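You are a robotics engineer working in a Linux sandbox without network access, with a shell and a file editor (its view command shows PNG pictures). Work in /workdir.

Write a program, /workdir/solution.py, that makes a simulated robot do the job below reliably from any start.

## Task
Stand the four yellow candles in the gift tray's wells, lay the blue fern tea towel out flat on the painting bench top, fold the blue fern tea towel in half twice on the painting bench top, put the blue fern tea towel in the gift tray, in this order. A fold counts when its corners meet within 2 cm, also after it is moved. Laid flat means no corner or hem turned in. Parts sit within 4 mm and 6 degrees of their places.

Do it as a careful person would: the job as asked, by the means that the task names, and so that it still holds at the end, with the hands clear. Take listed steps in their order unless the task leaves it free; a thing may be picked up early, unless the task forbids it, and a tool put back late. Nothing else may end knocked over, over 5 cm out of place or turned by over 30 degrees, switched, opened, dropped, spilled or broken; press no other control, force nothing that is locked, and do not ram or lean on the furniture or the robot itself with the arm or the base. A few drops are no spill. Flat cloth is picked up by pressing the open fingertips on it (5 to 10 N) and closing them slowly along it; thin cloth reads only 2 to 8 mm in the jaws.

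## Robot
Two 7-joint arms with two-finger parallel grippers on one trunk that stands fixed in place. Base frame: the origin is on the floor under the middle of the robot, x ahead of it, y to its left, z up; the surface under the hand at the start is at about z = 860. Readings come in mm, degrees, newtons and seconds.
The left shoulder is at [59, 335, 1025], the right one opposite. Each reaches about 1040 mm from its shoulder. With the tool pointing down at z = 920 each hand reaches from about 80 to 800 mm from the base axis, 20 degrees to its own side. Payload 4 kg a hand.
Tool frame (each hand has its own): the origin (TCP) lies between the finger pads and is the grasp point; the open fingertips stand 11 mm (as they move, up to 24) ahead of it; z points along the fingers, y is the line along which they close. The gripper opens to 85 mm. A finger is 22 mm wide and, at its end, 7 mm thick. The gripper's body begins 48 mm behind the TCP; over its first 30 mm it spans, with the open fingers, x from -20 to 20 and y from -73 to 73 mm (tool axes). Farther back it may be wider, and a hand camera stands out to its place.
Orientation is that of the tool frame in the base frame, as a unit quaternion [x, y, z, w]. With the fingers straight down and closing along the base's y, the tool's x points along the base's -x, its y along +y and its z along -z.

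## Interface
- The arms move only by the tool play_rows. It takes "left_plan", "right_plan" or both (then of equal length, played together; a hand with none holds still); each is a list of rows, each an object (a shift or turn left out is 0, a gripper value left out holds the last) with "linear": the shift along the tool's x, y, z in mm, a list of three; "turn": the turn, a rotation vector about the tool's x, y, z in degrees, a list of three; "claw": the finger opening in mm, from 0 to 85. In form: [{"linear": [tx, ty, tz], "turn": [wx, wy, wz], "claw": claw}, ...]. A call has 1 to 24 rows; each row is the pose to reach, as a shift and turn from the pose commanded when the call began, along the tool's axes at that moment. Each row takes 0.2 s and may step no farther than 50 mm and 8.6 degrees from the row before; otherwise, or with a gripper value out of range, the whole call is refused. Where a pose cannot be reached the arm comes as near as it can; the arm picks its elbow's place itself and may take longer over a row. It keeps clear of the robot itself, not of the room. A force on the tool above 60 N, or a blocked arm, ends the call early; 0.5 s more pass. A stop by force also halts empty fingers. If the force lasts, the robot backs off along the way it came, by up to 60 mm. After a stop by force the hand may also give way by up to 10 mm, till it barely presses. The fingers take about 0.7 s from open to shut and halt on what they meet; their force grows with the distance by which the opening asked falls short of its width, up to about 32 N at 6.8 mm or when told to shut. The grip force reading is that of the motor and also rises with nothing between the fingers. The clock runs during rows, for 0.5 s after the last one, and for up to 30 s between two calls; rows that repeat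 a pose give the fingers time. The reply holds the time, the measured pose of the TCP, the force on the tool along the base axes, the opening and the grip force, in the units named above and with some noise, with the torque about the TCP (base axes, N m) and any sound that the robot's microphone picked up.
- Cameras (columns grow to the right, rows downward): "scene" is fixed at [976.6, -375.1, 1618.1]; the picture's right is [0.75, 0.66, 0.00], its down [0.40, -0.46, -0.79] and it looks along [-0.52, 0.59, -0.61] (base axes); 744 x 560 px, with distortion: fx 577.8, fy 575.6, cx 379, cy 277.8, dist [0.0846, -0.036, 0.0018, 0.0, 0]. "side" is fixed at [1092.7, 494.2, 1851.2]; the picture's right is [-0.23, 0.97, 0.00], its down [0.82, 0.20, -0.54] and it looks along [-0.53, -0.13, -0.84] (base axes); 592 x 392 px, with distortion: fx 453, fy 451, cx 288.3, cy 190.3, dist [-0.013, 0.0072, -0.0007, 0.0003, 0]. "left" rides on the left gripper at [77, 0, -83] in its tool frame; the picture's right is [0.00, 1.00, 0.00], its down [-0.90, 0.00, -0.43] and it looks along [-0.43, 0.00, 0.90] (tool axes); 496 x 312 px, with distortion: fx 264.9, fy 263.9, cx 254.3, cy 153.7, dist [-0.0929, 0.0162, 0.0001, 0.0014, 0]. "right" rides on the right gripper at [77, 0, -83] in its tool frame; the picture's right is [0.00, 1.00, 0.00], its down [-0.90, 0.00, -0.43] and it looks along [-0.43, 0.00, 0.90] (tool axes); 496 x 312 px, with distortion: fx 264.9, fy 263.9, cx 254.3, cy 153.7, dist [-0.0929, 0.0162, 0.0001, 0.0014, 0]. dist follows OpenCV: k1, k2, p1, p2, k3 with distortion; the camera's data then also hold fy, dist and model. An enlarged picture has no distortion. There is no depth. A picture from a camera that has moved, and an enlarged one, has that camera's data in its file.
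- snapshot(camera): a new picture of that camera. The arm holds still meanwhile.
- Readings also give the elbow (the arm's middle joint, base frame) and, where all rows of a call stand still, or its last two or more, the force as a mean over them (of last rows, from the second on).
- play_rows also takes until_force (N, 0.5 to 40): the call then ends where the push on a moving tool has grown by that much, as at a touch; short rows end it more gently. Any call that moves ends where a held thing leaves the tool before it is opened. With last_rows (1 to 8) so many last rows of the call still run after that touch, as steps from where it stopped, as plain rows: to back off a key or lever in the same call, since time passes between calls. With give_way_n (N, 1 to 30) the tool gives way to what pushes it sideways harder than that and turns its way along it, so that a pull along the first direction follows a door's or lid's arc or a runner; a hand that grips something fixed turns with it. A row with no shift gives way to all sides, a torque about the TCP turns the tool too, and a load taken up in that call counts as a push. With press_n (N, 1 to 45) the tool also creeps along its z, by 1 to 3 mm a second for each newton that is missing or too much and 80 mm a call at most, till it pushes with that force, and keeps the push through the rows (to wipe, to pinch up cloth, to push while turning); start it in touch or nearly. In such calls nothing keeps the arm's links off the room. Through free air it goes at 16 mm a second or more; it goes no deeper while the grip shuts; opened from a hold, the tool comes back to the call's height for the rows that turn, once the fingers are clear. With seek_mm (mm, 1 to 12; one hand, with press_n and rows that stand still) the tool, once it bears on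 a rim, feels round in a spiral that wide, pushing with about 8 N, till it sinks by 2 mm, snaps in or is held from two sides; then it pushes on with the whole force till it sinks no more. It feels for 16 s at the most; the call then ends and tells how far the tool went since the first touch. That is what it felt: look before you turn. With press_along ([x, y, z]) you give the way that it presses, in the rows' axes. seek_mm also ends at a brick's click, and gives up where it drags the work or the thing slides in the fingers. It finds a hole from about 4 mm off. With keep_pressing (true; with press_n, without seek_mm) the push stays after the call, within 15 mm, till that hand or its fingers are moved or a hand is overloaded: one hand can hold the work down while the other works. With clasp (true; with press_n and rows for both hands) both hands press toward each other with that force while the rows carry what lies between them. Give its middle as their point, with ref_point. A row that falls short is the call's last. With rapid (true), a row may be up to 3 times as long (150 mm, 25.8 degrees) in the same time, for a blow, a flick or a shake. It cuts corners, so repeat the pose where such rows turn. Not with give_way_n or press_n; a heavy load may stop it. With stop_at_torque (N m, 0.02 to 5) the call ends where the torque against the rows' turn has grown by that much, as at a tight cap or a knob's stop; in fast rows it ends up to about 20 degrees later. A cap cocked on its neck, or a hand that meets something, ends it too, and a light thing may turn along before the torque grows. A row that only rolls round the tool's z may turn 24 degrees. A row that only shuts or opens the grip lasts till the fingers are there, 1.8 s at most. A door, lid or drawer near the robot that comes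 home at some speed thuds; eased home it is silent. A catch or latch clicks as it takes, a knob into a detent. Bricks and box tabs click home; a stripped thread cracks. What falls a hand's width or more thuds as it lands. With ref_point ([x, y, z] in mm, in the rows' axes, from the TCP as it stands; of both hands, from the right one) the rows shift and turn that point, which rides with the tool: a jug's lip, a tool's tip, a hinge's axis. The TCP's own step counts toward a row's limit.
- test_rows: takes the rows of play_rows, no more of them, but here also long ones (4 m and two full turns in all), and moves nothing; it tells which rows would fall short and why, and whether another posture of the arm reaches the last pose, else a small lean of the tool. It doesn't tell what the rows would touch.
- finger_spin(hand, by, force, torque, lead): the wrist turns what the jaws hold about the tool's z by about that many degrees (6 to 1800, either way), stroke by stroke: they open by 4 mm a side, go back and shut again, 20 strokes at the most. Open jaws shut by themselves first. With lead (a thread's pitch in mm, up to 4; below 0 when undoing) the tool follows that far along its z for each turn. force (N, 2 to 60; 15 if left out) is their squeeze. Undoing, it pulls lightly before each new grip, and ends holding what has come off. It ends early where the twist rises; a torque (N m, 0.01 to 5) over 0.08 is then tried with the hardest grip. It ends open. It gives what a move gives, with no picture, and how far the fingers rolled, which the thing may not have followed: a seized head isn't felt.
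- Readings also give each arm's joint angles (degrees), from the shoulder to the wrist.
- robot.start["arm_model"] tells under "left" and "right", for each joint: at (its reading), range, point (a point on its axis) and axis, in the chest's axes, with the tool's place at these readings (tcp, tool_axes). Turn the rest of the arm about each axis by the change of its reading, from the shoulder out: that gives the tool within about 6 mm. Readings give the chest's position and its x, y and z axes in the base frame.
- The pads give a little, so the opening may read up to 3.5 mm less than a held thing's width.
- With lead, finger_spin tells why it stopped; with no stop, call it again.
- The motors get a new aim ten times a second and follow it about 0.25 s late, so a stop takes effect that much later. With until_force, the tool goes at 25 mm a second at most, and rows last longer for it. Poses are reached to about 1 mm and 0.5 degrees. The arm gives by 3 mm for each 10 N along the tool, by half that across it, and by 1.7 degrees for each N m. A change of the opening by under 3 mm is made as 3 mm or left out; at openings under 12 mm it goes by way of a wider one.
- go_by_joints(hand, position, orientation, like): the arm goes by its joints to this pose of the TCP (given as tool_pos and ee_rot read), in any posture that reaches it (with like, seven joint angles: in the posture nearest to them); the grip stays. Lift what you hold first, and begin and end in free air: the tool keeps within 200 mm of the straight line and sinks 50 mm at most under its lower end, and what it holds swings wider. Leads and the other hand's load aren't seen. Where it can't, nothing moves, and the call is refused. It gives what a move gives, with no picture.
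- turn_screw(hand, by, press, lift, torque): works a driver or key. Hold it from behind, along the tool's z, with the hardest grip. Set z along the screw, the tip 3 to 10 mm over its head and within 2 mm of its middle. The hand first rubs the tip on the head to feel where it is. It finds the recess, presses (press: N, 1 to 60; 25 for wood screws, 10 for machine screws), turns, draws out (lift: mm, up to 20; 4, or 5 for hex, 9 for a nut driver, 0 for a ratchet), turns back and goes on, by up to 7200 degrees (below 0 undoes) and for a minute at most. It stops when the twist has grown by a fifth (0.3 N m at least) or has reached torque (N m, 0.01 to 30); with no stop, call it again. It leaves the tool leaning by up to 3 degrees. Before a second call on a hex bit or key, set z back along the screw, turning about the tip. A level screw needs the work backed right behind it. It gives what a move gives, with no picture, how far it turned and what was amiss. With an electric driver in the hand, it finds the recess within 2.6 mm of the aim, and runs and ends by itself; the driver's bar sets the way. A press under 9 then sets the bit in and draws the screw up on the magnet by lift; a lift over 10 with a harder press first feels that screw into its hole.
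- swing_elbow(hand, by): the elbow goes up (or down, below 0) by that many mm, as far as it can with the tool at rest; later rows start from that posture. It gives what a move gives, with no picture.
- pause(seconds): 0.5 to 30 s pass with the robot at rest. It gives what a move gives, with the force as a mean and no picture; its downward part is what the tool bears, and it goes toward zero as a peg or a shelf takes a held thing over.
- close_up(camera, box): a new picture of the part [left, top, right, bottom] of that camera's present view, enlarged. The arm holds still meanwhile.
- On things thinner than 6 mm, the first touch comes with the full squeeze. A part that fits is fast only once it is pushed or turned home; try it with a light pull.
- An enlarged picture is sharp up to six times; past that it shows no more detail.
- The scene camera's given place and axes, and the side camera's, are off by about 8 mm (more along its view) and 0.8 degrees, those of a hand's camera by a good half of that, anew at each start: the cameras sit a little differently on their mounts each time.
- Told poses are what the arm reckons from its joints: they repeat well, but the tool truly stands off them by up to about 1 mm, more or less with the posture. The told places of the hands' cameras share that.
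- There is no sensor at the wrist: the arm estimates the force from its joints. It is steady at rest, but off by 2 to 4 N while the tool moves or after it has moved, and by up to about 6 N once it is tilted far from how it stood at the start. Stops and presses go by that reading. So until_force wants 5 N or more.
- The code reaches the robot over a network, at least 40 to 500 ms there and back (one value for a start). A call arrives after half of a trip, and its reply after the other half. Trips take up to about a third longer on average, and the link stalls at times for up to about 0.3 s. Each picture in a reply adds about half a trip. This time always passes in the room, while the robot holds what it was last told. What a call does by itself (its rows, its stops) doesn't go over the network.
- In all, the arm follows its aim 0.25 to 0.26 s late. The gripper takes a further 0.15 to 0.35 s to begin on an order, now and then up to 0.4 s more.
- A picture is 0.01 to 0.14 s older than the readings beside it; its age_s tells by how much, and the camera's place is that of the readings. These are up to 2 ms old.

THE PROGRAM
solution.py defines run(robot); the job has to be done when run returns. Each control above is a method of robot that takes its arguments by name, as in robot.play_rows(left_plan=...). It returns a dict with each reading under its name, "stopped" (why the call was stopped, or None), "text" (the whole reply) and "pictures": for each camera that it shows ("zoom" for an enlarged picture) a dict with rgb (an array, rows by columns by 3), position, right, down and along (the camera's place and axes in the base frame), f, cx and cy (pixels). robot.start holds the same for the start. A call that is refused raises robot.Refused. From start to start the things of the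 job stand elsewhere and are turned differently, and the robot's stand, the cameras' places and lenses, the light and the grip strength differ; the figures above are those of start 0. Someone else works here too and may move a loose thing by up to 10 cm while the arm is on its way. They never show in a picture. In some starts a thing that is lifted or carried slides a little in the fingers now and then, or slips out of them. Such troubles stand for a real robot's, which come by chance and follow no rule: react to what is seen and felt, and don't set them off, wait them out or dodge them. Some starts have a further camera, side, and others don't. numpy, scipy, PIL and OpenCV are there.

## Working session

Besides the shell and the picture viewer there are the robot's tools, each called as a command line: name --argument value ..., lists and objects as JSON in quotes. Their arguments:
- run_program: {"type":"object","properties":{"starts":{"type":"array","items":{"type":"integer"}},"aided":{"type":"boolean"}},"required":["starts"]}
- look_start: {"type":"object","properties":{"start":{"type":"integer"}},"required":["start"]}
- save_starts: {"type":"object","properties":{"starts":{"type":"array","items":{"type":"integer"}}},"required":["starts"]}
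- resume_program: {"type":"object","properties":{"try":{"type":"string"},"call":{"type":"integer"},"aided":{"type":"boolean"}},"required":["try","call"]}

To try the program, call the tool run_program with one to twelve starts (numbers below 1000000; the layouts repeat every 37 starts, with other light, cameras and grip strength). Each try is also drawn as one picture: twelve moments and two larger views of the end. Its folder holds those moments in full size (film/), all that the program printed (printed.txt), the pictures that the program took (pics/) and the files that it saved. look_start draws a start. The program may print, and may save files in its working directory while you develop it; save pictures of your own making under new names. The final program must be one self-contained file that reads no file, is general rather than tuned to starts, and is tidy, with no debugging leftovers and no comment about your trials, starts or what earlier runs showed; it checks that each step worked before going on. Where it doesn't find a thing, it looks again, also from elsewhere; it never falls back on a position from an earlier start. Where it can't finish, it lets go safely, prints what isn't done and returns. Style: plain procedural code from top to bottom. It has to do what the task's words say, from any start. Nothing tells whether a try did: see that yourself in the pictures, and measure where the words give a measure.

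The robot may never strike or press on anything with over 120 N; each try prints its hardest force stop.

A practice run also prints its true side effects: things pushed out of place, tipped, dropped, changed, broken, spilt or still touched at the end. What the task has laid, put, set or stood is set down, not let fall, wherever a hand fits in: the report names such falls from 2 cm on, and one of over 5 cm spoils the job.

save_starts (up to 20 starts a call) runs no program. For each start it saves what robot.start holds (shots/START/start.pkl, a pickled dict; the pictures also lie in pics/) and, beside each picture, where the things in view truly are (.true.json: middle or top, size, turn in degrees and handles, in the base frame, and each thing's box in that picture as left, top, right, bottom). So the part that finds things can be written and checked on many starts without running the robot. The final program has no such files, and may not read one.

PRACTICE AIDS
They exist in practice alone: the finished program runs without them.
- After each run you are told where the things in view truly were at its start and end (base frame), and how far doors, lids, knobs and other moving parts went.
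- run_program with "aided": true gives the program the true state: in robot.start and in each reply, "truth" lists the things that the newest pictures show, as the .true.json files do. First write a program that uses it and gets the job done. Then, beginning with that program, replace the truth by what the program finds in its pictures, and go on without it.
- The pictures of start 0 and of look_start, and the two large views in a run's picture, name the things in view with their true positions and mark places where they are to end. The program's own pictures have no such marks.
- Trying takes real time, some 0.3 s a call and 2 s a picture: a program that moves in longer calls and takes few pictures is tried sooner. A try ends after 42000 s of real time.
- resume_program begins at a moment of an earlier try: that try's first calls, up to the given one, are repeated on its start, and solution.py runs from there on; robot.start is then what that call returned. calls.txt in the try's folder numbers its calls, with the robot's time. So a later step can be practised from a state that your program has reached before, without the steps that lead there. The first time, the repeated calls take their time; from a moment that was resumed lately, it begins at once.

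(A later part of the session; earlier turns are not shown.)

```bash
cd /workdir; cat src/a_motion.py
```

```text
from itertools import combinations

import cv2
import numpy as np
from scipy import ndimage
from scipy.optimize import least_squares
from scipy.spatial.transform import Rotation

HANDS = ("left", "right")
SHOULDER = {"left": np.array([60.0, 330.0, 1025.0]), "right": np.array([60.0, -330.0, 1025.0])}
SIDE = {"left": 1.0, "right": -1.0}
UPPER_ARM, FOREARM, WRIST_TO_TIP = 420.8, 314.4, 333.5
TIP = 24.0          # the shut fingertips stand this far ahead of the TCP
REACH = 716.0       # shoulder to wrist, with a margin
EYE = np.array([77.0, 0.0, -83.0])      # the hand camera, in the axes of its tool
FINGER_DEPTH = 119.9     # from the hand camera to the open fingertips' inner corners, along its view
SLACK = np.array([18.0, 18.0, 6.0, 2.5, 2.5, 2.5])      # of a hand camera on its mount, in mm and degrees
UP = np.array([0.0, 0.0, 1.0])

BENCH = 860.0
TRAY_FLOOR, RACK, TRAY_RIM = BENCH + 12.0, BENCH + 24.0, BENCH + 34.0      # the rack is the strip with the wells
WELL_RADIUS, WELL_PITCH = 19.0, 58.5
CANDLE_RADIUS, CANDLE_LENGTH = 17.5, 60.0

TOWEL_LENGTH, TOWEL_WIDTH = 380.0, 250.0
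STRIPE = 20.5       # from a short hem to the middle of its white stripe
PLEAT = 32.0        # from the fingertips to the hem that they hold
GATHER = 12.0       # a pinch draws the rest of the cloth this far toward the hem
OVERHANG = 30.0     # of the folded towel over the bench's edge, where it is taken by its faces
INSET = 13.0        # from that edge to the fingers that slide it there
SCOOP = np.array([50.0, 0.0])       # the fingers' lean for that
PATIENCE = 2700.0       # seconds, after which the towel is given up
STEP = 1.25         # of the towel's map

state = {}


class GiveUp(Exception):
    """The job cannot be carried on."""


class Setback(Exception):
    """A step went wrong and has to be begun again."""


def attempt(step, *arguments, **options):
    """Take a step that only tidies up, as far as it goes."""
    try:
        step(*arguments, **options)
    except Setback as setback:
        print("Cut short:", setback)


# ---------------------------------------------------------------- poses and motion
# A pose is (tip, yaw, tilt): the point between the shut fingertips, the heading of the
# hand's camera side, and the lean of the fingers from straight down as an (x, y) vector.

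def unit(v):
    v = np.asarray(v, float)
    return v / max(np.linalg.norm(v), 1e-9)


def heading(v):
    return float(np.degrees(np.arctan2(v[1], v[0])))


def along(angle):
    return np.array([np.cos(np.radians(angle)), np.sin(np.radians(angle))])


def wrap(angle):
    return (angle + 180.0) % 360.0 - 180.0


def at(xy, z):
    return np.array([xy[0], xy[1], z], float)


def azimuth(hand, point):
    return heading(np.asarray(point[:2]) - SHOULDER[hand][:2])


def swing(tilt):
    return Rotation.from_rotvec(np.radians([tilt[1], -tilt[0], 0.0])).as_matrix()


def tool_axes(yaw, tilt):
    c, s = along(yaw)
    return swing(tilt) @ np.array([[c, s, 0.0], [s, -c, 0.0], [0.0, 0.0, -1.0]])


def reachable(hand, tip, tilt, nearest=0.0):
    """Whether the arm, elbow up, holds the fingertips there with that lean."""
    lean = np.radians(np.linalg.norm(tilt))
    fingers = at(unit(tilt) * np.sin(lean), -np.cos(lean))
    wrist = tip - WRIST_TO_TIP * fingers - SHOULDER[hand]
    span = np.linalg.norm(wrist)
    if not max(nearest, 110.0) < span < REACH:
        return False
    bend = np.arccos((FOREARM ** 2 + span ** 2 - UPPER_ARM ** 2) / (2 * FOREARM * span))
    rise = np.arcsin(wrist[2] / span) - bend
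    forearm = at(unit(wrist[:2]) * np.cos(rise), np.sin(rise))
    return forearm @ fingers > np.cos(np.radians(111.0))


def within_reach(hand, tip, tilt):
    """The lean, increased away from the shoulder as far as the reach needs it."""
    away = along(azimuth(hand, tip))
    for extra in np.arange(0.0, 90.0, 0.5):
        if reachable(hand, tip, tilt + extra * away):
            return tilt + extra * away
    return tilt


def keep(reply):
    if "left_tool_pos" in reply:
        state["reading"] = reply
    return reply


def reading(hand, name):
    return np.array(state["reading"][hand + "_" + name], float)


def tool_frame(hand):
    return reading(hand, "tool_pos"), Rotation.from_quat(reading(hand, "ee_rot")).as_matrix()


def pose_of(hand):
    tcp, axes = tool_frame(hand)
    tip = tcp + TIP * axes[:, 2]
    tilt = unit(axes[:2, 2]) * np.degrees(np.arccos(np.clip(-axes[2, 2], -1.0, 1.0)))
    yaw = heading((swing(tilt).T @ axes)[:2, 0])
    return tip, near_yaw(hand, tip, yaw), tilt


def near_yaw(hand, tip, yaw):
    """The same heading, counted so that the wrist never rolls through its limit."""
    return azimuth(hand, tip) + wrap(yaw - azimuth(hand, tip))


def row_to(hand, tip, axes, claw):
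    tcp, now = tool_frame(hand)
    row = {"linear": (now.T @ (tip - TIP * axes[:, 2] - tcp)).round(2).tolist(),
           "turn": np.degrees(Rotation.from_matrix(now.T @ axes).as_rotvec()).round(2).tolist()}
    if claw is not None:
        row["claw"] = float(np.clip(claw, 0.0, 85.0))
    return row


def to(tip=None, yaw=None, tilt=None, claw=None):
    """A waypoint; what is left out stays as it is."""
    return tip, yaw, tilt, claw


def move(robot, paths, speed=240.0, within=16.0, idle=None, **options):
    """Move one or both hands through waypoints, in step. Returns whether a touch that was asked for ended it."""
    paths = {hand: path if isinstance(path, list) else [path] for hand, path in paths.items()}
    now = {hand: pose_of(hand) for hand in paths}
    steps = {hand: [] for hand in paths}
    for index in range(max(len(path) for path in paths.values())):
        goals, claws = {}, {}
        for hand, path in paths.items():
            tip, yaw, tilt, claws[hand] = path[index] if index < len(path) else to()
            tip = now[hand][0] if tip is None else np.asarray(tip, float)
            yaw = now[hand][1] if yaw is None else near_yaw(hand, tip, yaw)
            tilt = now[hand][2] if tilt is None else np.zeros(2) + tilt
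            goals[hand] = tip, yaw, within_reach(hand, tip, tilt)
        count = max(1, *(int(np.ceil(np.linalg.norm(goals[h][0] - now[h][0]) / (0.2 * speed))) for h in paths))
        while True:
            legs = {hand: leg(hand, now[hand], goals[hand], count) for hand in paths}
            if all(small_steps(frames) for frames in legs.values()) or count > 80:
                break
            count += 1
        for hand in paths:
            steps[hand] += [(tip, axes, claws[hand]) for tip, axes in legs[hand][1:]]
        now = goals
    total = len(steps[next(iter(paths))])
    size = int(np.ceil(total / np.ceil(total / 24)))
    for first in range(0, total, size):
        plans = {hand + "_plan": [row_to(hand, *step) for step in steps[hand][first:first + size]] for hand in paths}
        try:
            stopped = keep(robot.play_rows(**plans, **options))["stopped"]
        except robot.Refused as refusal:
            stopped = str(refusal)
        if stopped and "as was asked" in stopped:
            return True
        if stopped:
            raise Setback(stopped)
        for hand in paths:
            if np.linalg.norm(pose_of(hand)[0] - steps[hand][:first + size][-1][0]) > (within if hand != idle else 90.0):
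                raise Setback("the %s hand fell short" % hand)
    return False


def leg(hand, start, goal, count):
    frames = [(start[0], tool_axes(start[1], start[2]))]
    for k in range(1, count + 1):
        tip, yaw, tilt = (a + (b - a) * k / count for a, b in zip(start, goal))
        frames.append((tip, tool_axes(yaw, within_reach(hand, tip, tilt))))
    return frames


def small_steps(frames):
    for (tip_a, a), (tip_b, b) in zip(frames, frames[1:]):
        turn = np.degrees(np.arccos(np.clip((np.trace(a.T @ b) - 1) / 2, -1.0, 1.0)))
        if turn > 7.7 or np.linalg.norm(tip_b - TIP * b[:, 2] - tip_a + TIP * a[:, 2]) > 46.0:
            return False
    return True


def roll(robot, yaws):
    """Roll the hands about their own axes to these headings; quicker than a general turn."""
    turns = {hand: pose_of(hand)[1] - near_yaw(hand, pose_of(hand)[0], yaw) for hand, yaw in yaws.items()}
    roll_by(robot, turns)


def roll_by(robot, turns):
    count = int(np.ceil(max(abs(turn) for turn in turns.values()) / 23.0))
    if count:
        keep(robot.play_rows(**{hand + "_plan": [{"turn": [0.0, 0.0, turn * k / count]} for k in range(1, count + 1)]
                                for hand, turn in turns.items()}))


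def unwind_wrists(robot):
    """Bring both wrist rolls to the middle of their range."""
    roll_by(robot, {hand: -reading(hand, "joint angles")[6] * SIDE[hand] for hand in HANDS})


def untwist(robot, hand):
    """Where an arm has twisted itself, take it back to its plain posture, elbow up, well above the bench."""
    joints, (tip, yaw, _) = reading(hand, "joint angles"), pose_of(hand)
    if abs(joints[0]) > 120.0 or abs(joints[2]) > (60.0 if tip[2] > BENCH + 200.0 else 75.0):
        like = [-SIDE[hand] * azimuth(hand, tip), 25.0, 0.0, 70.0, 0.0, 85.0, SIDE[hand] * (azimuth(hand, tip) - yaw)]
        rise(robot, [hand], 205.0)
        try:
            keep(robot.go_by_joints(hand=hand, position=reading(hand, "tool_pos").tolist(),
                                    orientation=reading(hand, "ee_rot").tolist(), like=like))
        except robot.Refused:
            pass
        if tip[2] < BENCH + 200.0:
            move(robot, {hand: to(tip)})


def rise(robot, hands, height):
    """Take the hands straight up to this height over the bench, where they are lower."""
    paths = {hand: to(at(pose_of(hand)[0], BENCH + height)) for hand in hands if pose_of(hand)[0][2] < BENCH + height - 5.0}
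    if paths:
        move(robot, paths, within=40.0)


def parked(hand):
    return to([330.0, 680.0 * SIDE[hand], BENCH + 320.0], 40.0 * SIDE[hand], 0.0, 85.0)


def other(hand):
    return HANDS[1 - HANDS.index(hand)]


def grip(robot, hands, opening, **options):
    rows = [{"claw": float(opening)}]
    keep(robot.play_rows(**{hand + "_plan": rows for hand in hands}, **options))


def touch_down(robot, hand, lowest):
    """Lower the hand gently till it, or what it holds, bears on something. Returns the fingertips' height."""
    move(robot, {hand: to(at(pose_of(hand)[0], lowest))}, speed=13.0, until_force=6.5)
    return pose_of(hand)[0][2]
```

```bash
cd /workdir; cat src/b_camera.py src/c_see.py
```

```text
# ---------------------------------------------------------------- the hand cameras

def lens(picture, error):
    """A picture with its camera's place and axes, corrected by the mounting error (shift, turn)."""
    axes = np.array([picture["right"], picture["down"], picture["along"]], float).T
    return {"rgb": picture["rgb"],
            "origin": np.array(picture["position"], float) + axes @ error[:3],
            "axes": axes @ Rotation.from_rotvec(np.radians(error[3:6])).as_matrix(),
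            "matrix": np.array([[picture["f"], 0.0, picture["cx"]],
                                [0.0, picture.get("fy", picture["f"]), picture["cy"]], [0.0, 0.0, 1.0]]),
            "dist": np.array(picture.get("dist", [0.0] * 5), float)}


def project(view, points):
    """The pixels (column, row) at which these points are seen."""
    local = (np.asarray(points, float) - view["origin"]) @ view["axes"]
    depth = np.maximum(local[..., 2], 1e-3)
    x, y = local[..., 0] / depth, local[..., 1] / depth
    k1, k2, p1, p2 = view["dist"][:4]
    r2 = np.minimum(x * x + y * y, 2.5)
    gain = 1.0 + k1 * r2 + k2 * r2 * r2
    bent = np.stack([x * gain + 2 * p1 * x * y + p2 * (r2 + 2 * x * x),
                     y * gain + p1 * (r2 + 2 * y * y) + 2 * p2 * x * y], -1)
    return bent * np.diag(view["matrix"])[:2] + view["matrix"][:2, 2]


def rays(view, pixels):
    flat = cv2.undistortPoints(np.asarray(pixels, float).reshape(-1, 1, 2), view["matrix"], view["dist"])[:, 0]
    directions = np.column_stack([flat, np.ones(len(flat))]) @ view["axes"].T
    return directions / np.linalg.norm(directions, axis=1, keepdims=True)


def on_plane(view, pixels, z):
    directions = rays(view, pixels)
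    return view["origin"] + directions * ((z - view["origin"][2]) / directions[:, 2:])


def grid(centre, half, z, step):
    """Points on a level plane; the first index runs along x and the second along y."""
    half = np.zeros(2) + half
    x, y = (centre[k] + np.arange(-half[k], half[k] + step / 2, step) for k in (0, 1))
    return np.stack(np.broadcast_arrays(x[:, None], y[None, :], float(z)), -1)


def sample(view, image, points):
    """What the image of this view holds at a grid of points; 0 outside the picture."""
    pixels = np.clip(project(view, points), -9.0, 9999.0).astype(np.float32)
    return cv2.remap(image, pixels[..., 0], pixels[..., 1], cv2.INTER_LINEAR)


def viewpoint(hand, target, distance, yaw=0.0, claw=85.0):
    """A waypoint from which the hand's camera sees the target, clear of the fingers."""
    away = along(azimuth(hand, target))
    for slant in np.arange(0.0, 60.0, 3.0):
        eye = target + distance * at(-away * np.sin(np.radians(slant)), np.cos(np.radians(slant)))
        tilt = 17.0 * along(yaw) + slant * away
        tip = eye + tool_axes(yaw, tilt) @ (TIP * UP - EYE)
        if reachable(hand, tip, tilt):
            break
    return to(tip, yaw, tilt, claw)


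def take_picture(robot, hand):
    picture = keep(robot.snapshot(camera=hand))["pictures"][hand]
    state["lightest"][hand] = np.maximum(state["lightest"][hand], picture["rgb"].max(2))
    return picture


def snapshot(robot, hand):
    return lens(take_picture(robot, hand), state["error"][hand])


def look_at(robot, hand, target, distance, yaw=0.0, claw=85.0):
    """Take the hand's camera over the target, as nearly as the arm can. Returns its view."""
    rise(robot, [hand], 110.0)
    move(robot, {hand: viewpoint(hand, target, distance, yaw, claw)}, within=150.0)
    untwist(robot, hand)
    return snapshot(robot, hand)


def close_up(robot, hand, target, half):
    """An enlarged picture of the square round the target."""
    tcp, axes = tool_frame(hand)
    view = dict(state["lens"][hand], origin=tcp + axes @ EYE, axes=axes @ state["lens"][hand]["axes"])
    rows, columns = view["rgb"].shape[:2]
    pixels = project(view, grid(target, half, target[2], 2 * np.min(half) / 4)).reshape(-1, 2)
    low, high = pixels.min(0), pixels.max(0)
    size = np.array([columns, rows]) * np.clip(np.max((high - low) / [columns, rows]), 1 / 6, 0.95)
    low = np.clip((low + high - size) / 2, 0.0, [columns, rows] - size)
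    reply = keep(robot.close_up(camera=hand, box=np.concatenate([low, low + size]).astype(int).tolist()))
    return lens(reply["pictures"]["zoom"], state["error"][hand])


def learn_lenses(robot):
    """Keep each hand camera's data in the axes of its tool."""
    state["error"] = {hand: np.zeros(6) for hand in HANDS}
    state["lens"], state["lightest"], state["finger row"] = {}, {}, {}
    for hand in HANDS:
        view = lens(robot.start["pictures"][hand], state["error"][hand])
        state["lens"][hand] = dict(view, axes=tool_frame(hand)[1].T @ view["axes"])
        state["lightest"][hand] = view["rgb"].max(2)


def matches(first, second, points):
    """Pixels of the same small marks in two views, found on the plane of these points."""
    images, seen = [], np.ones(points.shape[:2], np.uint8)
    for view in (first, second):
        grey = np.log(view["rgb"][..., 0].astype(np.float32) + 30.0)
        free = np.ones(grey.shape, np.uint8)
        free[int(0.6 * len(free)):] = 0
        seen &= sample(view, free, points)
        detail = sample(view, grey, points)
        detail = cv2.GaussianBlur(detail, (0, 0), 1.2) - cv2.GaussianBlur(detail, (0, 0), 8.0)
        images.append((128.0 + 120.0 * np.tanh(3.0 * detail)).astype(np.uint8))
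    distinct = cv2.cornerMinEigenVal(images[0], 9) > 2e-4
    marks = cv2.goodFeaturesToTrack(images[0], 200, 0.001, 9, mask=cv2.erode(seen, np.ones((21, 21))) & distinct, blockSize=9)
    pairs = []
    if marks is not None:
        there = cv2.calcOpticalFlowPyrLK(*images, marks, None, winSize=(17, 17), maxLevel=2)[0]
        back = cv2.calcOpticalFlowPyrLK(*images[::-1], there, None, winSize=(17, 17), maxLevel=2)[0]
        for a, b, c in zip(marks[:, 0], there[:, 0], back[:, 0]):
            if np.linalg.norm(c - a) < 0.3 and np.linalg.norm(b - a) < 30.0:
                patches = [cv2.getRectSubPix(image, (17, 17), p.tolist()) for image, p in zip(images, (a, b))]
                if cv2.matchTemplate(*patches, cv2.TM_CCOEFF_NORMED)[0, 0] > 0.85:
                    pairs.append([[a[1], a[0], 0.0], [b[1], b[0], 0.0]])
    places = points[0, 0] + np.reshape(pairs, (-1, 2, 3)) * (points[1, 0, 0] - points[0, 0, 0])
    return project(first, places[:, 0]), project(second, places[:, 1])


def fingers_in(view, lightest):
    """How far forward of its told place the camera sits, and the row from which the fingers hide the view.

    The open fingers are what has stayed dark in all of this camera's pictures."""
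    rows, columns = lightest.shape
    corner = np.array([columns // 4, rows * 5 // 9])
    light = cv2.resize(lightest[corner[1]:rows * 5 // 6, corner[0]:-corner[0]].astype(np.float32), None, fx=4, fy=4)
    dark = cv2.morphologyEx((light < np.percentile(light, [4, 70]) @ [0.6, 0.4]).astype(np.uint8), cv2.MORPH_OPEN, disc(8.0))
    blobs = ndimage.label(dark)[0]
    fingers = [corner + np.argwhere(blobs == np.bincount(side[side > 0], minlength=1).argmax())[:, ::-1] / 4.0
               for side in np.array_split(blobs[-1], 2)]
    tips = rays(view, [fingers[0][fingers[0][:, 0].argmax()], fingers[1][fingers[1][:, 0].argmin()]]) @ view["axes"]
    forward = FINGER_DEPTH - 85.0 / max(np.diff(tips[:, 0] / tips[:, 2])[0], 0.1)
    return forward * (abs(forward) < 14.0), min(finger[:, 1].min() for finger in fingers)


def mounting_error(pictures, expected, level, pair_up):
    """The error of a hand camera's mounting that brings the marks of all pictures together on a level plane."""
    error = expected
    for scale in (6.0, 0.7):
        views = [lens(picture, error) for picture in pictures]
        pairs = [(i, j, *pair_up(views[i], views[j])) for i, j in combinations(range(len(views)), 2)]

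        def misses(guess):
            views = [lens(picture, guess) for picture in pictures]
            gaps = [(on_plane(views[i], a, level) - on_plane(views[j], b, level))[:, :2].ravel() * 330.0 / (330.0 - guess[2])
                    for i, j, a, b in pairs if len(a)]
            return np.concatenate(gaps + [np.tile((guess - expected) / [40.0, 40.0, 10.0, 5.0, 5.0, 5.0], 10)])

        error = least_squares(misses, error, bounds=(expected - SLACK, expected + SLACK), loss="cauchy", f_scale=scale).x
    return error


def calibrate(robot, hand, target, pair_up, shifts=()):
    """Look at the target with the hand turned both ways, and from beside it, to learn how its camera sits."""
    pictures = []
    for yaw, shift in [(65.0, 0.0), *((0.0, shift) for shift in shifts), (-65.0, 0.0)]:
        move(robot, {hand: viewpoint(hand, target + [0.0, shift, 0.0], 330.0, yaw + azimuth(hand, target) / 2)}, within=150.0)
        pictures.append(take_picture(robot, hand))
    forward, state["finger row"][hand] = fingers_in(state["lens"][hand], state["lightest"][hand])
    state["error"][hand] = mounting_error(pictures, np.array([0.0, 0.0, forward, 0.0, 0.0, 0.0]), target[2], pair_up)

# ---------------------------------------------------------------- colours

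def tones(view):
    """Each pixel's red, green and blue as logarithms, less those of the wood in the same picture."""
    colour = np.log(cv2.GaussianBlur(view["rgb"].astype(np.float32), (0, 0), 0.6) + 8.0)
    warmth = colour[..., 0] - colour[..., 2]
    wood = (warmth > 0.35) & (warmth < 1.0) & (colour[..., 0] > 4.5) & (colour[..., 0] - colour[..., 1] < 0.45)
    usual = np.median(colour[wood], 0) if wood.sum() > 500 else np.log([188.0, 150.0, 100.0])
    return np.moveaxis(colour - usual.astype(np.float32), -1, 0)


def yellow(view):
    red, green, blue = tones(view)
    return ((green - blue > 0.33) & (red - green < 0.2) & (red > -1.1)).astype(np.float32)


def blue(view):
    red, _, blue = tones(view)
    return (blue - red > 0.95).astype(np.float32)


def disc(radius):
    steps = np.arange(-np.ceil(radius), np.ceil(radius) + 1)
    return (np.hypot(steps[:, None], steps) <= radius).astype(np.uint8)


# ---------------------------------------------------------------- finding the wells and the candles

def hollowness(view, points):
    """How much each point looks like the middle of an empty well: an orange rim, darker within on all sides."""
    step = points[1, 0, 0] - points[0, 0, 0]
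    red, green, _ = tones(view)
    light, orange = sample(view, red + 2.0, points) - 2.0, sample(view, red - green, points)
    offsets = grid((0.0, 0.0), np.ceil(25.0 / step) * step, 0.0, step)
    radius, bearing = np.linalg.norm(offsets, axis=2), np.arctan2(offsets[..., 1], offsets[..., 0])
    spread = 0.7 + 0.5 * step
    outer, inner = (np.exp(-((radius - WELL_RADIUS - sign * 1.2 * spread) / spread) ** 2) for sign in (1.0, -1.0))

    def mean(image, weights):
        return cv2.filter2D(image, -1, weights / weights.sum())

    sides = [np.cos(bearing - side) > 0.8 for side in np.radians(np.arange(0, 360, 60))]
    drops = np.sort([mean(light, outer * side) - mean(light, inner * side) for side in sides], axis=0)
    likely = (mean(light, outer) > -0.4) & (mean(light, radius < 10.0) > -0.8)
    likely &= mean(orange, outer) > np.maximum(mean(orange, radius < 10.0) + 0.01, -0.01)
    return likely * np.mean(np.minimum(drops[:3 if step > 1.0 else 6], 0.5), axis=0)


def find_wells(view, near, half=260.0):
    """The middles of the four wells, which are empty, and which hold an upright candle; None where their row does not show."""
    step = 1.5
    points = grid(near, half, RACK, step)
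    empty = np.clip(hollowness(view, points) / 0.12, 0.0, 1.0)
    tops = sample(view, yellow(view), points + UP * (TRAY_FLOOR + CANDLE_LENGTH - RACK))
    filled = cv2.filter2D(tops, -1, disc(14.0 / step) / disc(14.0 / step).sum())
    either = cv2.dilate(np.maximum(empty, 0.7 * filled ** 2), disc(2.0)) + 0.1 * empty + 0.1 * filled
    spots = np.concatenate([np.argwhere(empty > 0.7), 3 * np.argwhere(filled[::3, ::3] > 0.95)])[:2000]
    if not len(spots):
        return None
    rows = np.array([[(k - slot) * WELL_PITCH / step * along(angle) for k in range(4)]
                     for angle in np.arange(-90.0, 90.0, 1.5) for slot in range(4)])
    cells = np.clip(spots[:, None, None] + np.round(rows).astype(int), 0, np.array(either.shape) - 1)
    scores, covered = either[cells[..., 0], cells[..., 1]], filled[cells[..., 0], cells[..., 1]] > 0.2
    scores = scores.sum(2) * ((scores > 0.55).sum(2) >= 3) * ((scores > 0.55) | covered).all(2)
    spot, row = np.unravel_index(scores.argmax(), scores.shape)
    if scores[spot, row] == 0.0:
        return None
    wells = points[tuple(cells[spot, row].T)]
    free = (filled < 0.6)[tuple(cells[spot, row].T)] & (either > 0.55)[tuple(cells[spot, row].T)]
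    for k in np.flatnonzero(free):
        wells[k] = well_middle(view, wells[k])[0]
    return wells, free, np.array([seated(view, well) for well in wells])


def seated(view, well):
    """Whether a candle stands upright in this well: yellow fills its middle and does not reach out beside it."""
    points = grid(well, 35.0, RACK + 30.0, 1.0)
    wax, radius = sample(view, yellow(view), points), np.linalg.norm((points - well)[..., :2], axis=2)
    return wax[radius < 11.0].mean() > 0.8 and wax[(radius > 28.0) & (radius < 35.0)].mean() < 0.08


def well_middle(view, guess):
    """The middle of the empty well near this guess, and how plainly it shows."""
    points = grid(guess, 34.0, RACK, 0.5)
    score = hollowness(view, points)[50:-50, 50:-50]
    best = np.unravel_index(score.argmax(), score.shape)
    return points[50:-50, 50:-50][best], score[best]


def same_wells(first, second, near):
    """Pixels of the wells in two views."""
    for view in (first, second):
        if "wells" not in view:
            view["wells"] = (find_wells(view, near, 150.0) or [[]])[0]
    pairs = [(a, b) for a in first["wells"] for b in second["wells"] if np.linalg.norm(a - b) < 25.0]
    return tuple(project(view, np.reshape(pairs, (-1, 2, 3))[:, k]) for k, view in enumerate((first, second)))


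def candle_spots(view, near, half=420.0):
    """Rough places of all that is yellow and of a candle's width."""
    step = 2.0
    points = grid(near, half, BENCH + 40.0, step)
    mask = (sample(view, yellow(view), points) > 0.5).astype(np.uint8)
    depth = cv2.distanceTransform(mask, cv2.DIST_L2, 5) * step
    blobs = ndimage.label(mask)[0]
    spots = []
    for blob in np.unique(blobs[depth > 11.0]):
        inside = np.where(blobs == blob, depth, 0.0)
        if inside.max() > 27.0 or (blobs == blob).sum() * step ** 2 > 9000.0:
            continue
        while inside.max() > 11.0:
            peak = points[np.unravel_index(inside.argmax(), inside.shape)]
            spots.append(points[(inside > inside.max() - 3.0) & (np.linalg.norm(points - peak, axis=2) < 26.0)].mean(0))
            inside[np.linalg.norm(points - spots[-1], axis=2) < 38.0] = 0.0
    return spots


def candle_rims(middle, axis):
    """Points round both ends of a candle."""
    across = unit(np.cross(axis, [0.6, 0.0, 0.8] if abs(axis[2]) > 0.9 else UP))
    ring = np.array([along(angle) for angle in range(0, 360, 10)]) @ [across, np.cross(axis, across)]
    return np.concatenate([middle + CANDLE_RADIUS * ring + end * axis * CANDLE_LENGTH / 2 for end in (-1.0, 1.0)])


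def fit_candle(view, near):
    """The middle and the axis (toward the wick) of the candle nearest to this point, or None."""
    wax = yellow(view)
    for well in state["wells"][state["seated"]]:
        cv2.fillConvexPoly(wax, cv2.convexHull(project(view, candle_rims(at(well, RACK + 20.0), UP)).astype(np.int32)), 0.0)
    blobs, count = ndimage.label(cv2.morphologyEx(wax, cv2.MORPH_OPEN, disc(3.0)))
    shapes = [np.argwhere(blobs == blob)[:, ::-1] for blob in range(1, count + 1)]
    shapes = [shape for shape in shapes if len(shape) > 400]
    if not shapes:
        return None
    shape = min(shapes, key=lambda pixels: np.linalg.norm(pixels - project(view, near), axis=1).min())
    directions = np.array([along(angle) for angle in range(0, 360, 15)])
    extent = (shape @ directions.T).max(0)
    pixel = np.linalg.norm(near - view["origin"]) / view["matrix"][0, 0]
    flat = on_plane(view, shape[::7], BENCH + CANDLE_RADIUS)[:, :2]
    lengthwise = heading(np.linalg.eigh(np.cov(flat.T))[1][:, 1])
    fits = []
    for upright, z in ((True, BENCH + 4.0 + CANDLE_LENGTH / 2), (False, BENCH + CANDLE_RADIUS)):

        def placed(guess):
            return at(guess, z), UP if upright else at(along(guess[2]), 0.0)

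        def misses(guess):
            outline = (project(view, candle_rims(*placed(guess))) @ directions.T).max(0)
            return np.append((outline - extent) * pixel + guess[3], guess[3])

        fit = least_squares(misses, [*flat.mean(0), lengthwise, 0.0], loss="soft_l1")
        fits.append((np.sqrt(np.mean(fit.fun ** 2)), *placed(fit.x)))
    miss, middle, axis = min(fits, key=lambda fit: fit[0])
    if miss > (8.0 if over_tray(middle) else 3.0):
        return None
    if axis[2] < 0.5 and wick_shows(view, middle, -axis) > wick_shows(view, middle, axis):
        axis = -axis
    return middle, axis


def wick_shows(view, middle, axis):
    """How plainly a pale thread stands out from this end of a lying candle."""
    out, across = np.meshgrid(np.arange(32.5, 37.0, 0.5), np.arange(-7.0, 7.1, 0.4), indexing="ij")
    points = middle + out[..., None] * axis + across[..., None] * np.cross(UP, axis)
    pale = sample(view, tones(view)[2], points).mean(0)
    return np.max(pale[8:-8] - np.maximum(pale[:-16], pale[16:]))
```

```bash
cd /workdir; cat src/d_candles.py; cat dev/e10.py dev/dbg.py dev/xlib.py dev/x7.py; cat dev/build.sh dev/ed.py
```

```text
# ---------------------------------------------------------------- the first look round

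def survey(robot):
    """Look over the bench with both hands for the tray's wells and the towel."""
    for x, y in ((570.0, 430.0), (570.0, 200.0), (520.0, 750.0), (750.0, 430.0)):
        targets = {hand: np.array([x, y * SIDE[hand], BENCH]) for hand in HANDS}
        move(robot, {hand: viewpoint(hand, target, 520.0) for hand, target in targets.items()}, within=150.0)
        for hand, target in targets.items():
            view = snapshot(robot, hand)
            found = None if "wells" in state else find_wells(view, target, (240.0, 450.0))
            if found is not None and found[1].all():
                state["wells"] = found[0]
            cloth = towel_points(view, target, (300.0, 500.0))
            if len(cloth) > len(state.get("towel", [])):
                state["towel"] = cloth
        if "wells" in state and "towel" in state:
            return
    raise GiveUp("the %s was not found" % ("towel" if "wells" in state else "tray"))


def share_out(robot):
    """Give the tray to the nearer hand, and let each hand learn how its camera sits over the wells or the towel."""
    wells, towel = state["wells"].mean(0), at(state["towel"].mean(0), BENCH + 10.0)
    state["tray side"] = unit(wells - towel)
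    state["tray hand"] = min(HANDS, key=lambda hand: np.linalg.norm(wells - SHOULDER[hand]))
    for hand in (other(state["tray hand"]), state["tray hand"]):
        move(robot, {other(hand): parked(other(hand))}, within=150.0)
        if hand == state["tray hand"] or np.linalg.norm(wells - SHOULDER[hand]) < np.linalg.norm(towel - SHOULDER[hand]):
            calibrate(robot, hand, wells, lambda a, b: same_wells(a, b, wells), shifts=(120.0, -120.0))
        else:
            calibrate(robot, hand, towel, lambda a, b: matches(a, b, grid(towel, 160.0, towel[2], 1.0)))


def towel_points(view, near, half):
    """Points of the largest blue thing in view, if it is large enough to be the towel."""
    step = 3.0
    points = grid(near, half, BENCH + 10.0, step)
    mask = largest(cv2.morphologyEx(sample(view, blue(view), points), cv2.MORPH_CLOSE, disc(3.0)) > 0.5)
    return points[mask & (mask.sum() * step ** 2 > 6000.0)]


# ---------------------------------------------------------------- the candles

def tray_axes():
    """The middle of the row of wells, the way along it (away from the robot) and the way to the towel's place."""
    wells = state["wells"]
    row = unit(wells[3] - wells[0])
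    row *= np.sign(row[0])
    across = np.cross(UP, row)
    return wells.mean(0), row, across * np.sign(across @ state["tray side"])


def over_tray(point):
    middle, row, across = tray_axes()
    return abs((point - middle) @ row) < 130.0 and -35.0 < (point - middle) @ across < 225.0


def look_at_tray(robot, hand, laden=False):
    """A view of the tray and what lies before it. Follows the tray if it has moved, and notes how its wells are filled."""
    middle, row, across = tray_axes()
    for shift, distance in ((-60.0, 440.0), (0.0, 350.0), (0.0, 540.0), (120.0, 500.0), (-180.0, 500.0)):
        view = look_at(robot, hand, middle + shift * across + 15.0 * row, max(distance, 480.0 * laden), heading(row), None if laden else 85.0)
        found = find_wells(view, middle)
        if found is not None:
            state["wells"], state["free"], state["seated"] = found
            return view
    raise GiveUp("the tray's wells were not found again")


def loose_candles(view):
    middle = tray_axes()[0]
    spots = [spot for spot in candle_spots(view, middle)
             if all(np.linalg.norm((spot - well)[:2]) > 26.0 for well in state["wells"][state["seated"]])]
    return sorted(spots, key=lambda spot: abs((spot - middle) @ tray_axes()[2]))


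def find_candle(robot, hand, spot):
    """Look straight down on the candle at this spot. Returns its middle and its axis."""
    for _ in range(3):
        spot = at(spot, BENCH + 30.0)
        rise(robot, [hand], 110.0)
        move(robot, {hand: viewpoint(hand, spot, 240.0, heading(tray_axes()[1]))})
        candle = fit_candle(close_up(robot, hand, spot, 65.0), spot)
        if candle is None:
            break
        if np.linalg.norm((candle[0] - spot)[:2]) < 20.0:
            return candle
        spot = candle[0]
    raise Setback("no candle shows there")


def holds_candle(hand):
    return 29.5 < reading(hand, "finger_gap") < 40.0 and reading(hand, "grasp_force") > 8.0


def take_candle(robot, hand, middle, axis, others, floor=BENCH + 8.0):
    """Take a candle that stands on this floor by its top, or a lying one near its wick."""
    upright = axis[2] > 0.5
    if upright:
        def room(yaw):
            fingers = [middle[:2] + side * 33.0 * along(yaw + 90.0) for side in (-1.0, 1.0)]
            return min([42.0] + [np.linalg.norm(finger - spot[:2]) for finger in fingers for spot in others])

        yaw = max(heading(tray_axes()[1]) + np.array([0.0, 20.0, -20.0, 45.0, -45.0, 70.0, -70.0, 90.0]), key=room)
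        tip, tilt = at(middle, floor + 26.0), np.zeros(2)
    else:
        yaw = heading(axis)
        tip, tilt = at(middle + 12.0 * axis, TRAY_RIM + 12.0 if over_tray(middle) else BENCH + 18.0), -6.0 * along(yaw)
    move(robot, {hand: to(at(tip, BENCH + 100.0), yaw, tilt, 54.0)})
    view = snapshot(robot, hand)
    if sample(view, yellow(view), middle + 0.7 * (candle_rims(middle, axis)[None] - middle)).mean() < 0.85:
        raise Setback("the candle has been moved")
    move(robot, {hand: to(tip, yaw, tilt)}, speed=100.0)
    if not upright:
        move(robot, {hand: to(at(tip, touch_down(robot, hand, BENCH - 2.0) + 3.0))})
    grip(robot, [hand], 26.0)
    if not holds_candle(hand):
        raise Setback("the candle was missed")


def free_spot(hand, others):
    """A bare place before the tray that the hand reaches both lying level and pointing down."""
    middle, row, across = tray_axes()
    tray = middle + 93.0 * across + grid((0.0, 0.0), 120.0, 0.0, 30.0).reshape(-1, 3) @ [row, across, UP]
    things = np.concatenate([tray, state["towel"][::20], np.reshape(others, (-1, 3))])[:, :2]

    def worth(spot):
        lane = spot[:2] - np.arange(-20.0, 320.0, 20.0)[:, None] * along(azimuth(hand, spot))
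        room = np.linalg.norm(lane[:, None] - things, axis=2).min()
        depth, distance = (spot - middle) @ row, (middle - spot) @ across
        margin = min(depth + 130.0, 290.0 - depth, distance - 80.0, 480.0 - distance - max(depth - 180.0, 0.0))
        return min(room, 2.0 * margin, 120.0) - 0.03 * abs(distance - 200.0)

    return max((at(SHOULDER[hand][:2] + reach * along(angle), BENCH) for reach in (590.0, 625.0, 660.0)
                for angle in np.arange(-80.0, 80.0, 2.0)), key=worth)


def stand_up(robot, hand, others):
    """Stand the lying candle that the hand holds on a bare part of the bench. Returns that place."""
    spot = free_spot(hand, others)
    yaw = azimuth(hand, spot)
    tip = at(spot[:2] + 16.0 * along(yaw), BENCH + 40.0)
    move(robot, {hand: [to(at(pose_of(hand)[0], BENCH + 90.0)), to(tip + 55.0 * UP, yaw, 0.0),
                        to(tip + 55.0 * UP, yaw, 82.0 * along(yaw)), to(tip + 20.0 * UP)]})
    touch_down(robot, hand, tip[2] - 6.0)
    grip(robot, [hand], 52.0)
    move(robot, {hand: [to(pose_of(hand)[0] + 25.0 * UP, claw=70.0), to(tip + 100.0 * UP), to(tip + 130.0 * UP, yaw, 0.0)]})
    return spot


def put_in_well(robot, hand, well):
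    """Stand the held candle in this well."""
    _, row, across = tray_axes()
    yaw = heading(row)
    move(robot, {hand: [to(at(pose_of(hand)[0], BENCH + 140.0)), to(at(well - 55.0 * row, BENCH + 140.0), yaw, 0.0)]})
    well, shows = well_middle(close_up(robot, hand, well, 45.0), well)
    if shows < 0.08:
        raise Setback("the well has been moved")

    def lower(ahead, aside):
        place, here = at(well + ahead * row + aside * across, RACK + 44.0), pose_of(hand)[0]
        height = max(here[2], place[2])
        move(robot, {hand: [to(at(here, height)), to(at(place, height)), to(place, yaw, 0.0)]}, speed=100.0)
        if not holds_candle(hand):
            raise Setback("the candle slipped out")
        return touch_down(robot, hand, TRAY_FLOOR + 18.0)

    if lower(0.0, 0.0) > TRAY_FLOOR + 31.0:
        # The rack beside the well tells how far the candle stands out from the fingers.
        rack = lower(0.0, 11.0)
        trials = [(0.0, 0.0), (2.5, 0.0), (-2.5, 0.0), (0.0, 2.2), (0.0, -2.2), (5.0, 0.0), (-5.0, 0.0), (7.5, 0.0), (-7.5, 0.0)]
        if not any(lower(*trial) < rack - 7.0 for trial in trials):
            raise Setback("the candle does not go into its well")
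    grip(robot, [hand], 48.0)


def put_candle_aside(robot, hand, others):
    """Set down the candle that the hand may still hold after a setback, and draw the hand away."""
    if holds_candle(hand):
        spot = free_spot(hand, others)
        move(robot, {hand: [to(at(pose_of(hand)[0], BENCH + 140.0)), to(at(spot, BENCH + 140.0), azimuth(hand, spot), 0.0),
                            to(at(spot, BENCH + 50.0))]})
        touch_down(robot, hand, BENCH)
    if reading(hand, "finger_gap") < 45.0:
        grip(robot, [hand], 54.0)
    rise(robot, [hand], 130.0)


def stand_candles(robot):
    """Fill the wells one by one, till a look at the tray shows a candle upright in each."""
    hand, tried, others = state["tray hand"], [], []
    rise(robot, HANDS, 150.0)
    move(robot, {other(hand): parked(other(hand))}, within=150.0)
    for _ in range(24):
        try:
            put_candle_aside(robot, hand, others)
            spots = loose_candles(look_at_tray(robot, hand))
            if state["seated"].all():
                return
            for shift in ((130.0, -220.0), (-60.0, -260.0), (60.0, 200.0), (250.0, 0.0)):
                spots = spots or loose_candles(look_at(robot, hand, tray_axes()[0] + np.array(shift) @ tray_axes()[1:], 480.0))
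            if not spots:
                raise GiveUp("no candle was found for %d of the wells" % (~state["seated"]).sum())
            spot = min(spots, key=lambda spot: sum(np.linalg.norm(spot - place) < 25.0 for place in tried))
            others = [place for place in spots if place is not spot] + list(state["wells"][state["seated"]])
            tried.append(spot)
            middle, axis = find_candle(robot, hand, spot)
            take_candle(robot, hand, middle, axis, others)
            if axis[2] < 0.5:
                middle, axis = find_candle(robot, hand, stand_up(robot, hand, others))
                if axis[2] < 0.5:
                    raise Setback("the candle did not stay standing")
                take_candle(robot, hand, middle, axis, others, BENCH)
            wells = state["wells"][state["free"] if state["free"].any() else ~state["seated"]]
            put_in_well(robot, hand, min(wells, key=lambda well: np.linalg.norm(well - middle)))
        except Setback as setback:
            print("Beginning a candle again:", setback)
    attempt(put_candle_aside, robot, hand, others)
    raise GiveUp("a candle would not go into its well")
trace('striped_end','mounting_error','outline_box','corner_near','strip_flaw','packet_flaw','unevenness','tray_moved','draw_taut','find_candle','scoop_place')
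def gs(tag,hs): log(tag,*['%s z%.0f gap %.1f gf %.0f F%s'%(h[0],pose_of(h)[0][2]-860,reading(h,'finger_gap'),reading(h,'grasp_force'),reading(h,'force').round().astype(int).tolist()) for h in hs])
_pinch=pinch
def pinch(robot,holds,*a):
    log('pinch',fmt({h:v[:2] for h,v in holds.items()}))
    try: _pinch(robot,holds,*a)
    finally: gs('  shut',holds)
_look=look_at_towel
def look_at_towel(robot,hand,near,*a,**k):
    t=_look(robot,hand,near,*a,**k)
    log('SEE area %.3f'%t['open'],hand,fmt(state['error'][hand]),'level',t['level'])
    if 'truth' not in state: return t
    q=tcorners(robot,None)
    if t['open']<.3 and t['level']>863: log('  spread %.0f'%max(np.linalg.norm(a-b) for a,b in combinations(q,2)))
    elif t['level']>862.5: log('  pairs %.0f %.0f'%(np.linalg.norm(q[0]-q[1]),np.linalg.norm(q[2]-q[3])))
    return t
_tc=towel_corners
def towel_corners(t):
    r=_tc(t); log('  seen',[(c['place'].round().astype(int).tolist(),round(c['score'],2)) for c in r if c['score']>.45]); return r
def mark(*names):
    for n in names:
        def mk(n,f):
            def w(*a,**k): log('DO',n); return f(*a,**k)
            return w
        globals()[n]=mk(n,globals()[n])
mark('turn_back','unfold','smooth','lay','drag','fold_lengthwise','fold_across','slide','fetch','lift','scoop','put_in_tray','stand_up','put_in_well')
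_mv=move
def move(robot,paths,*a,**k):
    r=_mv(robot,paths,*a,**k)
    if k.get('within')==60. and len(list(paths.values())[0])==3: log('  lifted')
    if k.get('speed')==50.: gs('  under',paths)
    return r
_ut=untwist
def untwist(robot,hand):
    j=reading(hand,'joint angles'); _ut(robot,hand)
    if abs(j[0])>120 or abs(j[2])>60: log('untwist',hand,fmt(j),fmt(reading(hand,'joint angles')))
_fr=find_room
def find_room(robot):
    tcandles(); _fr(robot); log('room',fmt(state['place']))
_fw=find_wells
def find_wells(v,n,*a):
    r=_fw(v,n,*a)
    if a==(200.,): log('  wells',None if r is None else fmt(r[0].mean(0)-state['wells'].mean(0)))
    return r
_li=lift
def lift(robot,hand):
    try: _li(robot,hand)
    finally: gs('  hanging',[hand])
PATIENCE=1400.
_run=run
def run(robot):
    import traceback
    try: _run(robot)
    except Exception: log('CRASH',traceback.format_exc()[-700:]); _print('CRASH')
    log('END')

import time
STARTS={(356, 410, 1201): 0, (373, -49, 1204): 1, (342, 158, 1208): 2, (390, 449, 1128): 3, (408, 476, 1140): 4, (344, 150, 1204): 5, (417, 194, 1164): 6, (414, 199, 1158): 7, (416, 196, 1108): 8, (385, 252, 1168): 9, (361, 105, 1165): 10, (271, 609, 1189): 11, (386, 250, 1155): 12, (432, 157, 1141): 13, (356, 292, 1175): 14, (325, 435, 1208): 15, (370, 70, 1182): 16, (391, 242, 1142): 17, (401, 226, 1145): 18, (357, 118, 1157): 19, (376, 264, 1151): 20, (352, 296, 1201): 21, (433, 154, 1114): 22, (387, 247, 1187): 23, (296, 589, 1198): 24, (367, 82, 1176): 25, (342, 422, 1199): 26, (335, 546, 1154): 27, (354, 128, 1196): 28, (332, 177, 1213): 29, (454, 432, 1127): 30, (411, 486, 1161): 31, (444, 313, 1112): 32, (366, 279, 1212): 33, (420, 187, 1160): 34, (334, 174, 1194): 35, (309, 214, 1210): 36}
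T0=time.time()
def which(robot):
    p=np.array(robot.start['left_tool_pos'])
    return STARTS[min(STARTS,key=lambda k:np.linalg.norm(p-k))]
def log(*a):
    with open('log.txt','a') as f: print('[%.1f/%.0f]'%(state['reading']['t'],time.time()-T0),*a,file=f)
def brief(tag,hs=HANDS):
    log(tag,*["| %s %s F%s gap %.1f gf %.1f"%(h[0],pose_of(h)[0].round(1).tolist(),reading(h,'force').tolist(),reading(h,'finger_gap'),reading(h,'grasp_force')) for h in hs])
_keep=keep
def keep(r):
    if r.get('truth'):
        for t in r['truth']:
            if 'votive' not in t['name']: state.setdefault('truth',{})[t['name']+('_top' if 'top' in t else '')]=t
        state['truth_all']=r['truth']
    r=_keep(r)
    if r.get('stopped') and 'as was asked' not in r['stopped']: log('STOP',r['stopped'][:90])
    return r
def snap(robot,c): return keep(robot.snapshot(camera=c))['pictures'][c]
def tw(): return state['truth']['blue fern tea towel']
def tcorners(robot,cam='scene'):
    if cam: snap(robot,cam)
    t=tw(); log('corners',np.array(t['own_corners'],int).tolist(),'open',t['lies_open'],'top',t['top_z']); return np.array(t['own_corners'])
def zoom(robot,P,cam='side',half=50):
    p=robot.start['pictures'][cam]
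    d=np.array(P,float)-p['position']; z=d@p['along']; u=p['f']*(d@p['right'])/z+p['cx']; v=p['f']*(d@p['down'])/z+p['cy']
    H,W=p['rgb'].shape[:2]; hv=half*H/W
    u=np.clip(u,half,W-half);v=np.clip(v,hv,H-hv)
    return keep(robot.close_up(camera=cam,box=[int(u-half),int(v-hv),int(u+half),int(v+hv)]))['pictures']['zoom']
def fmt(x):
    if isinstance(x,np.ndarray): return str(np.round(x,2 if np.abs(x).max(initial=0)<=1.01 else 1).tolist()) if x.size<=16 else '<%s>'%(x.shape,)
    if isinstance(x,(float,np.floating)): return '%.2f'%x
    if isinstance(x,dict): return '{'+','.join('%s:%s'%(k,fmt(v)) for k,v in x.items())+'}' if 'rgb' not in x else 'view'
    if isinstance(x,(list,tuple)): return '('+','.join(fmt(v) for v in x[:8])+')'
    if callable(x) or hasattr(x,'play_rows'): return ''
    return str(x)
def trace(*names,args=False,hands=False):
    for n in names:
        def mk(n,f):
            def w(*a,**k):
                r=f(*a,**k)
                log(n,*([fmt(list(a)),fmt(k)] if args else []),'->',fmt(r))
                if hands:
                    hs=[h for h in HANDS if any(isinstance(x,(str,list,tuple,dict)) and (h==x if isinstance(x,str) else any(isinstance(y,str) and y==h for y in x)) for x in a)]
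                    brief('   ',hs)
                return r
            return w
        globals()[n]=mk(n,globals()[n])
_move=move
def move(robot,paths,*a,**k):
    try: return _move(robot,paths,*a,**k)
    except Setback as e:
        if 'fell' in str(e): log('SHORT',fmt(paths)); brief('  '); log(state['reading']['text'][:400].replace('\n',' '))
        raise
_print=print
def print(*a,**k):
    if 'file' in k: return _print(*a,**k)
    log('PRINT',*[str(x)[:110] for x in a])
def tcandles(tag='true'):
    log(tag,[(c['centre'],c['tilt']) for c in state.get('truth_all',[]) if 'votive' in c['name']])
import fcntl,os
def pop():
    with open('/workdir/dev/queue.txt','r+') as f:
        fcntl.flock(f,fcntl.LOCK_EX); L=f.read().strip().split('\n'); f.seek(0); f.truncate(); f.write('\n'.join(L[1:])+'\n')
    return L[0]
def gs(tag,hs): log(tag,*['%s z%.1f F%.0f gap %.1f gf %.0f'%(h[0],pose_of(h)[0][2]-860,reading(h,'force')[2],reading(h,'finger_gap'),reading(h,'grasp_force')) for h in hs])
def resume(robot):
    keep(robot.start)
    robot.start.setdefault('pictures',{})
    for c in ('left','right','scene'): robot.start['pictures'][c]=snap(robot,c)
    learn_lenses(robot); state['edge']=tb()[0]-440; state['finger row']={h:190 for h in HANDS}
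    X,Y=tb()[:2]; state['tried']=[]; state['tray side']=np.array([0,1.,0]); state['tray hand']='left'; state['towel hand']='right'
    state['wells']=np.array([[X-295+k*58.5,Y+27,RACK] for k in (-1.5,-.5,.5,1.5)])
    tray=Y+27; apart=np.clip(tray,355,627); state['place']=np.array([state['edge']+160,tray-apart]); state['room']={1.:min(apart-200,330),-1.:-280.}
def tb(): return state['truth']['painting bench top_top']['top']
def Q(robot,tag=None):
    snap(robot,'scene'); q=np.array(tw()['own_corners'],float)
    if tag: log(tag,q.astype(int).tolist(),'top',tw()['top_z'],'spread %.0f'%max(np.linalg.norm(a-b) for a,b in combinations(q,2)))
    return q
def up(robot,hs,z): move(robot,{h:to(at(pose_of(h)[0],860+z)) for h in hs},speed=150.)
def run(robot):
    line=pop(); resume(robot); log('EXP',line)
    try: exec(line,globals(),{'robot':robot})
    except (Setback,GiveUp) as e: print(e)
exec_=None
def spread_for(robot,secs):
    global PATIENCE
    PATIENCE=state['reading']['t']+secs
    state['towel']=np.array([at(state['place'],862.)])
    lay_flat(robot,0)
def unflap(robot,inset=24.,claw=85.,press=5.,pull=66.,side=0.):
    towel=look_at_towel(robot,'right',state['place'])
    middle,axes,size=outline_box(towel,along(90.))
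    log(fmt(middle),fmt(axes),fmt(size))
    pts={'left':middle+(size[0]/2-inset)*axes[0]+side*axes[1],'right':middle-(size[0]/2-30.)*axes[0]+side*axes[1]}
    holds={h:(pts[h],heading(SIDE[h]*axes[0]),0.) for h in HANDS}
    hover(robot,holds,claw)
    move(robot,{h:[on_cloth(h,holds[h],z-11.*(claw/85.)**3) for z in (25.,1.)] for h in HANDS})
    keep(robot.play_rows(left_plan=[{}]*7,right_plan=[{}]*7,press_n=press)); gs('pressed',HANDS)
    move(robot,{'left':to(pose_of('left')[0]+at(pull*axes[0],0.)),'right':to()},speed=40.,within=30.,press_n=press); gs('pulled',HANDS)
    towel=look_at_towel(robot,'right',state['place']); towel_corners(towel)
cd /workdir; cat src/[a-y]*.py dev/dbg.py dev/$1.py > solution.py; python3 -c "import solution"
A,B,C,D,E,F=['/workdir/src/'+n+'.py' for n in ('a_motion','b_camera','c_see','d_candles','e_cloth','f_towel')]
def sub(f,a,b):
    s=open(f).read(); assert s.count(a)==1,(f,s.count(a),a[:60]); open(f,'w').write(s.replace(a,b))
def cut(f,start,end,new):
    s=open(f).read(); i=s.index(start); j=s.index(end,i) if end else len(s); open(f,'w').write(s[:i]+new+s[j:])
```

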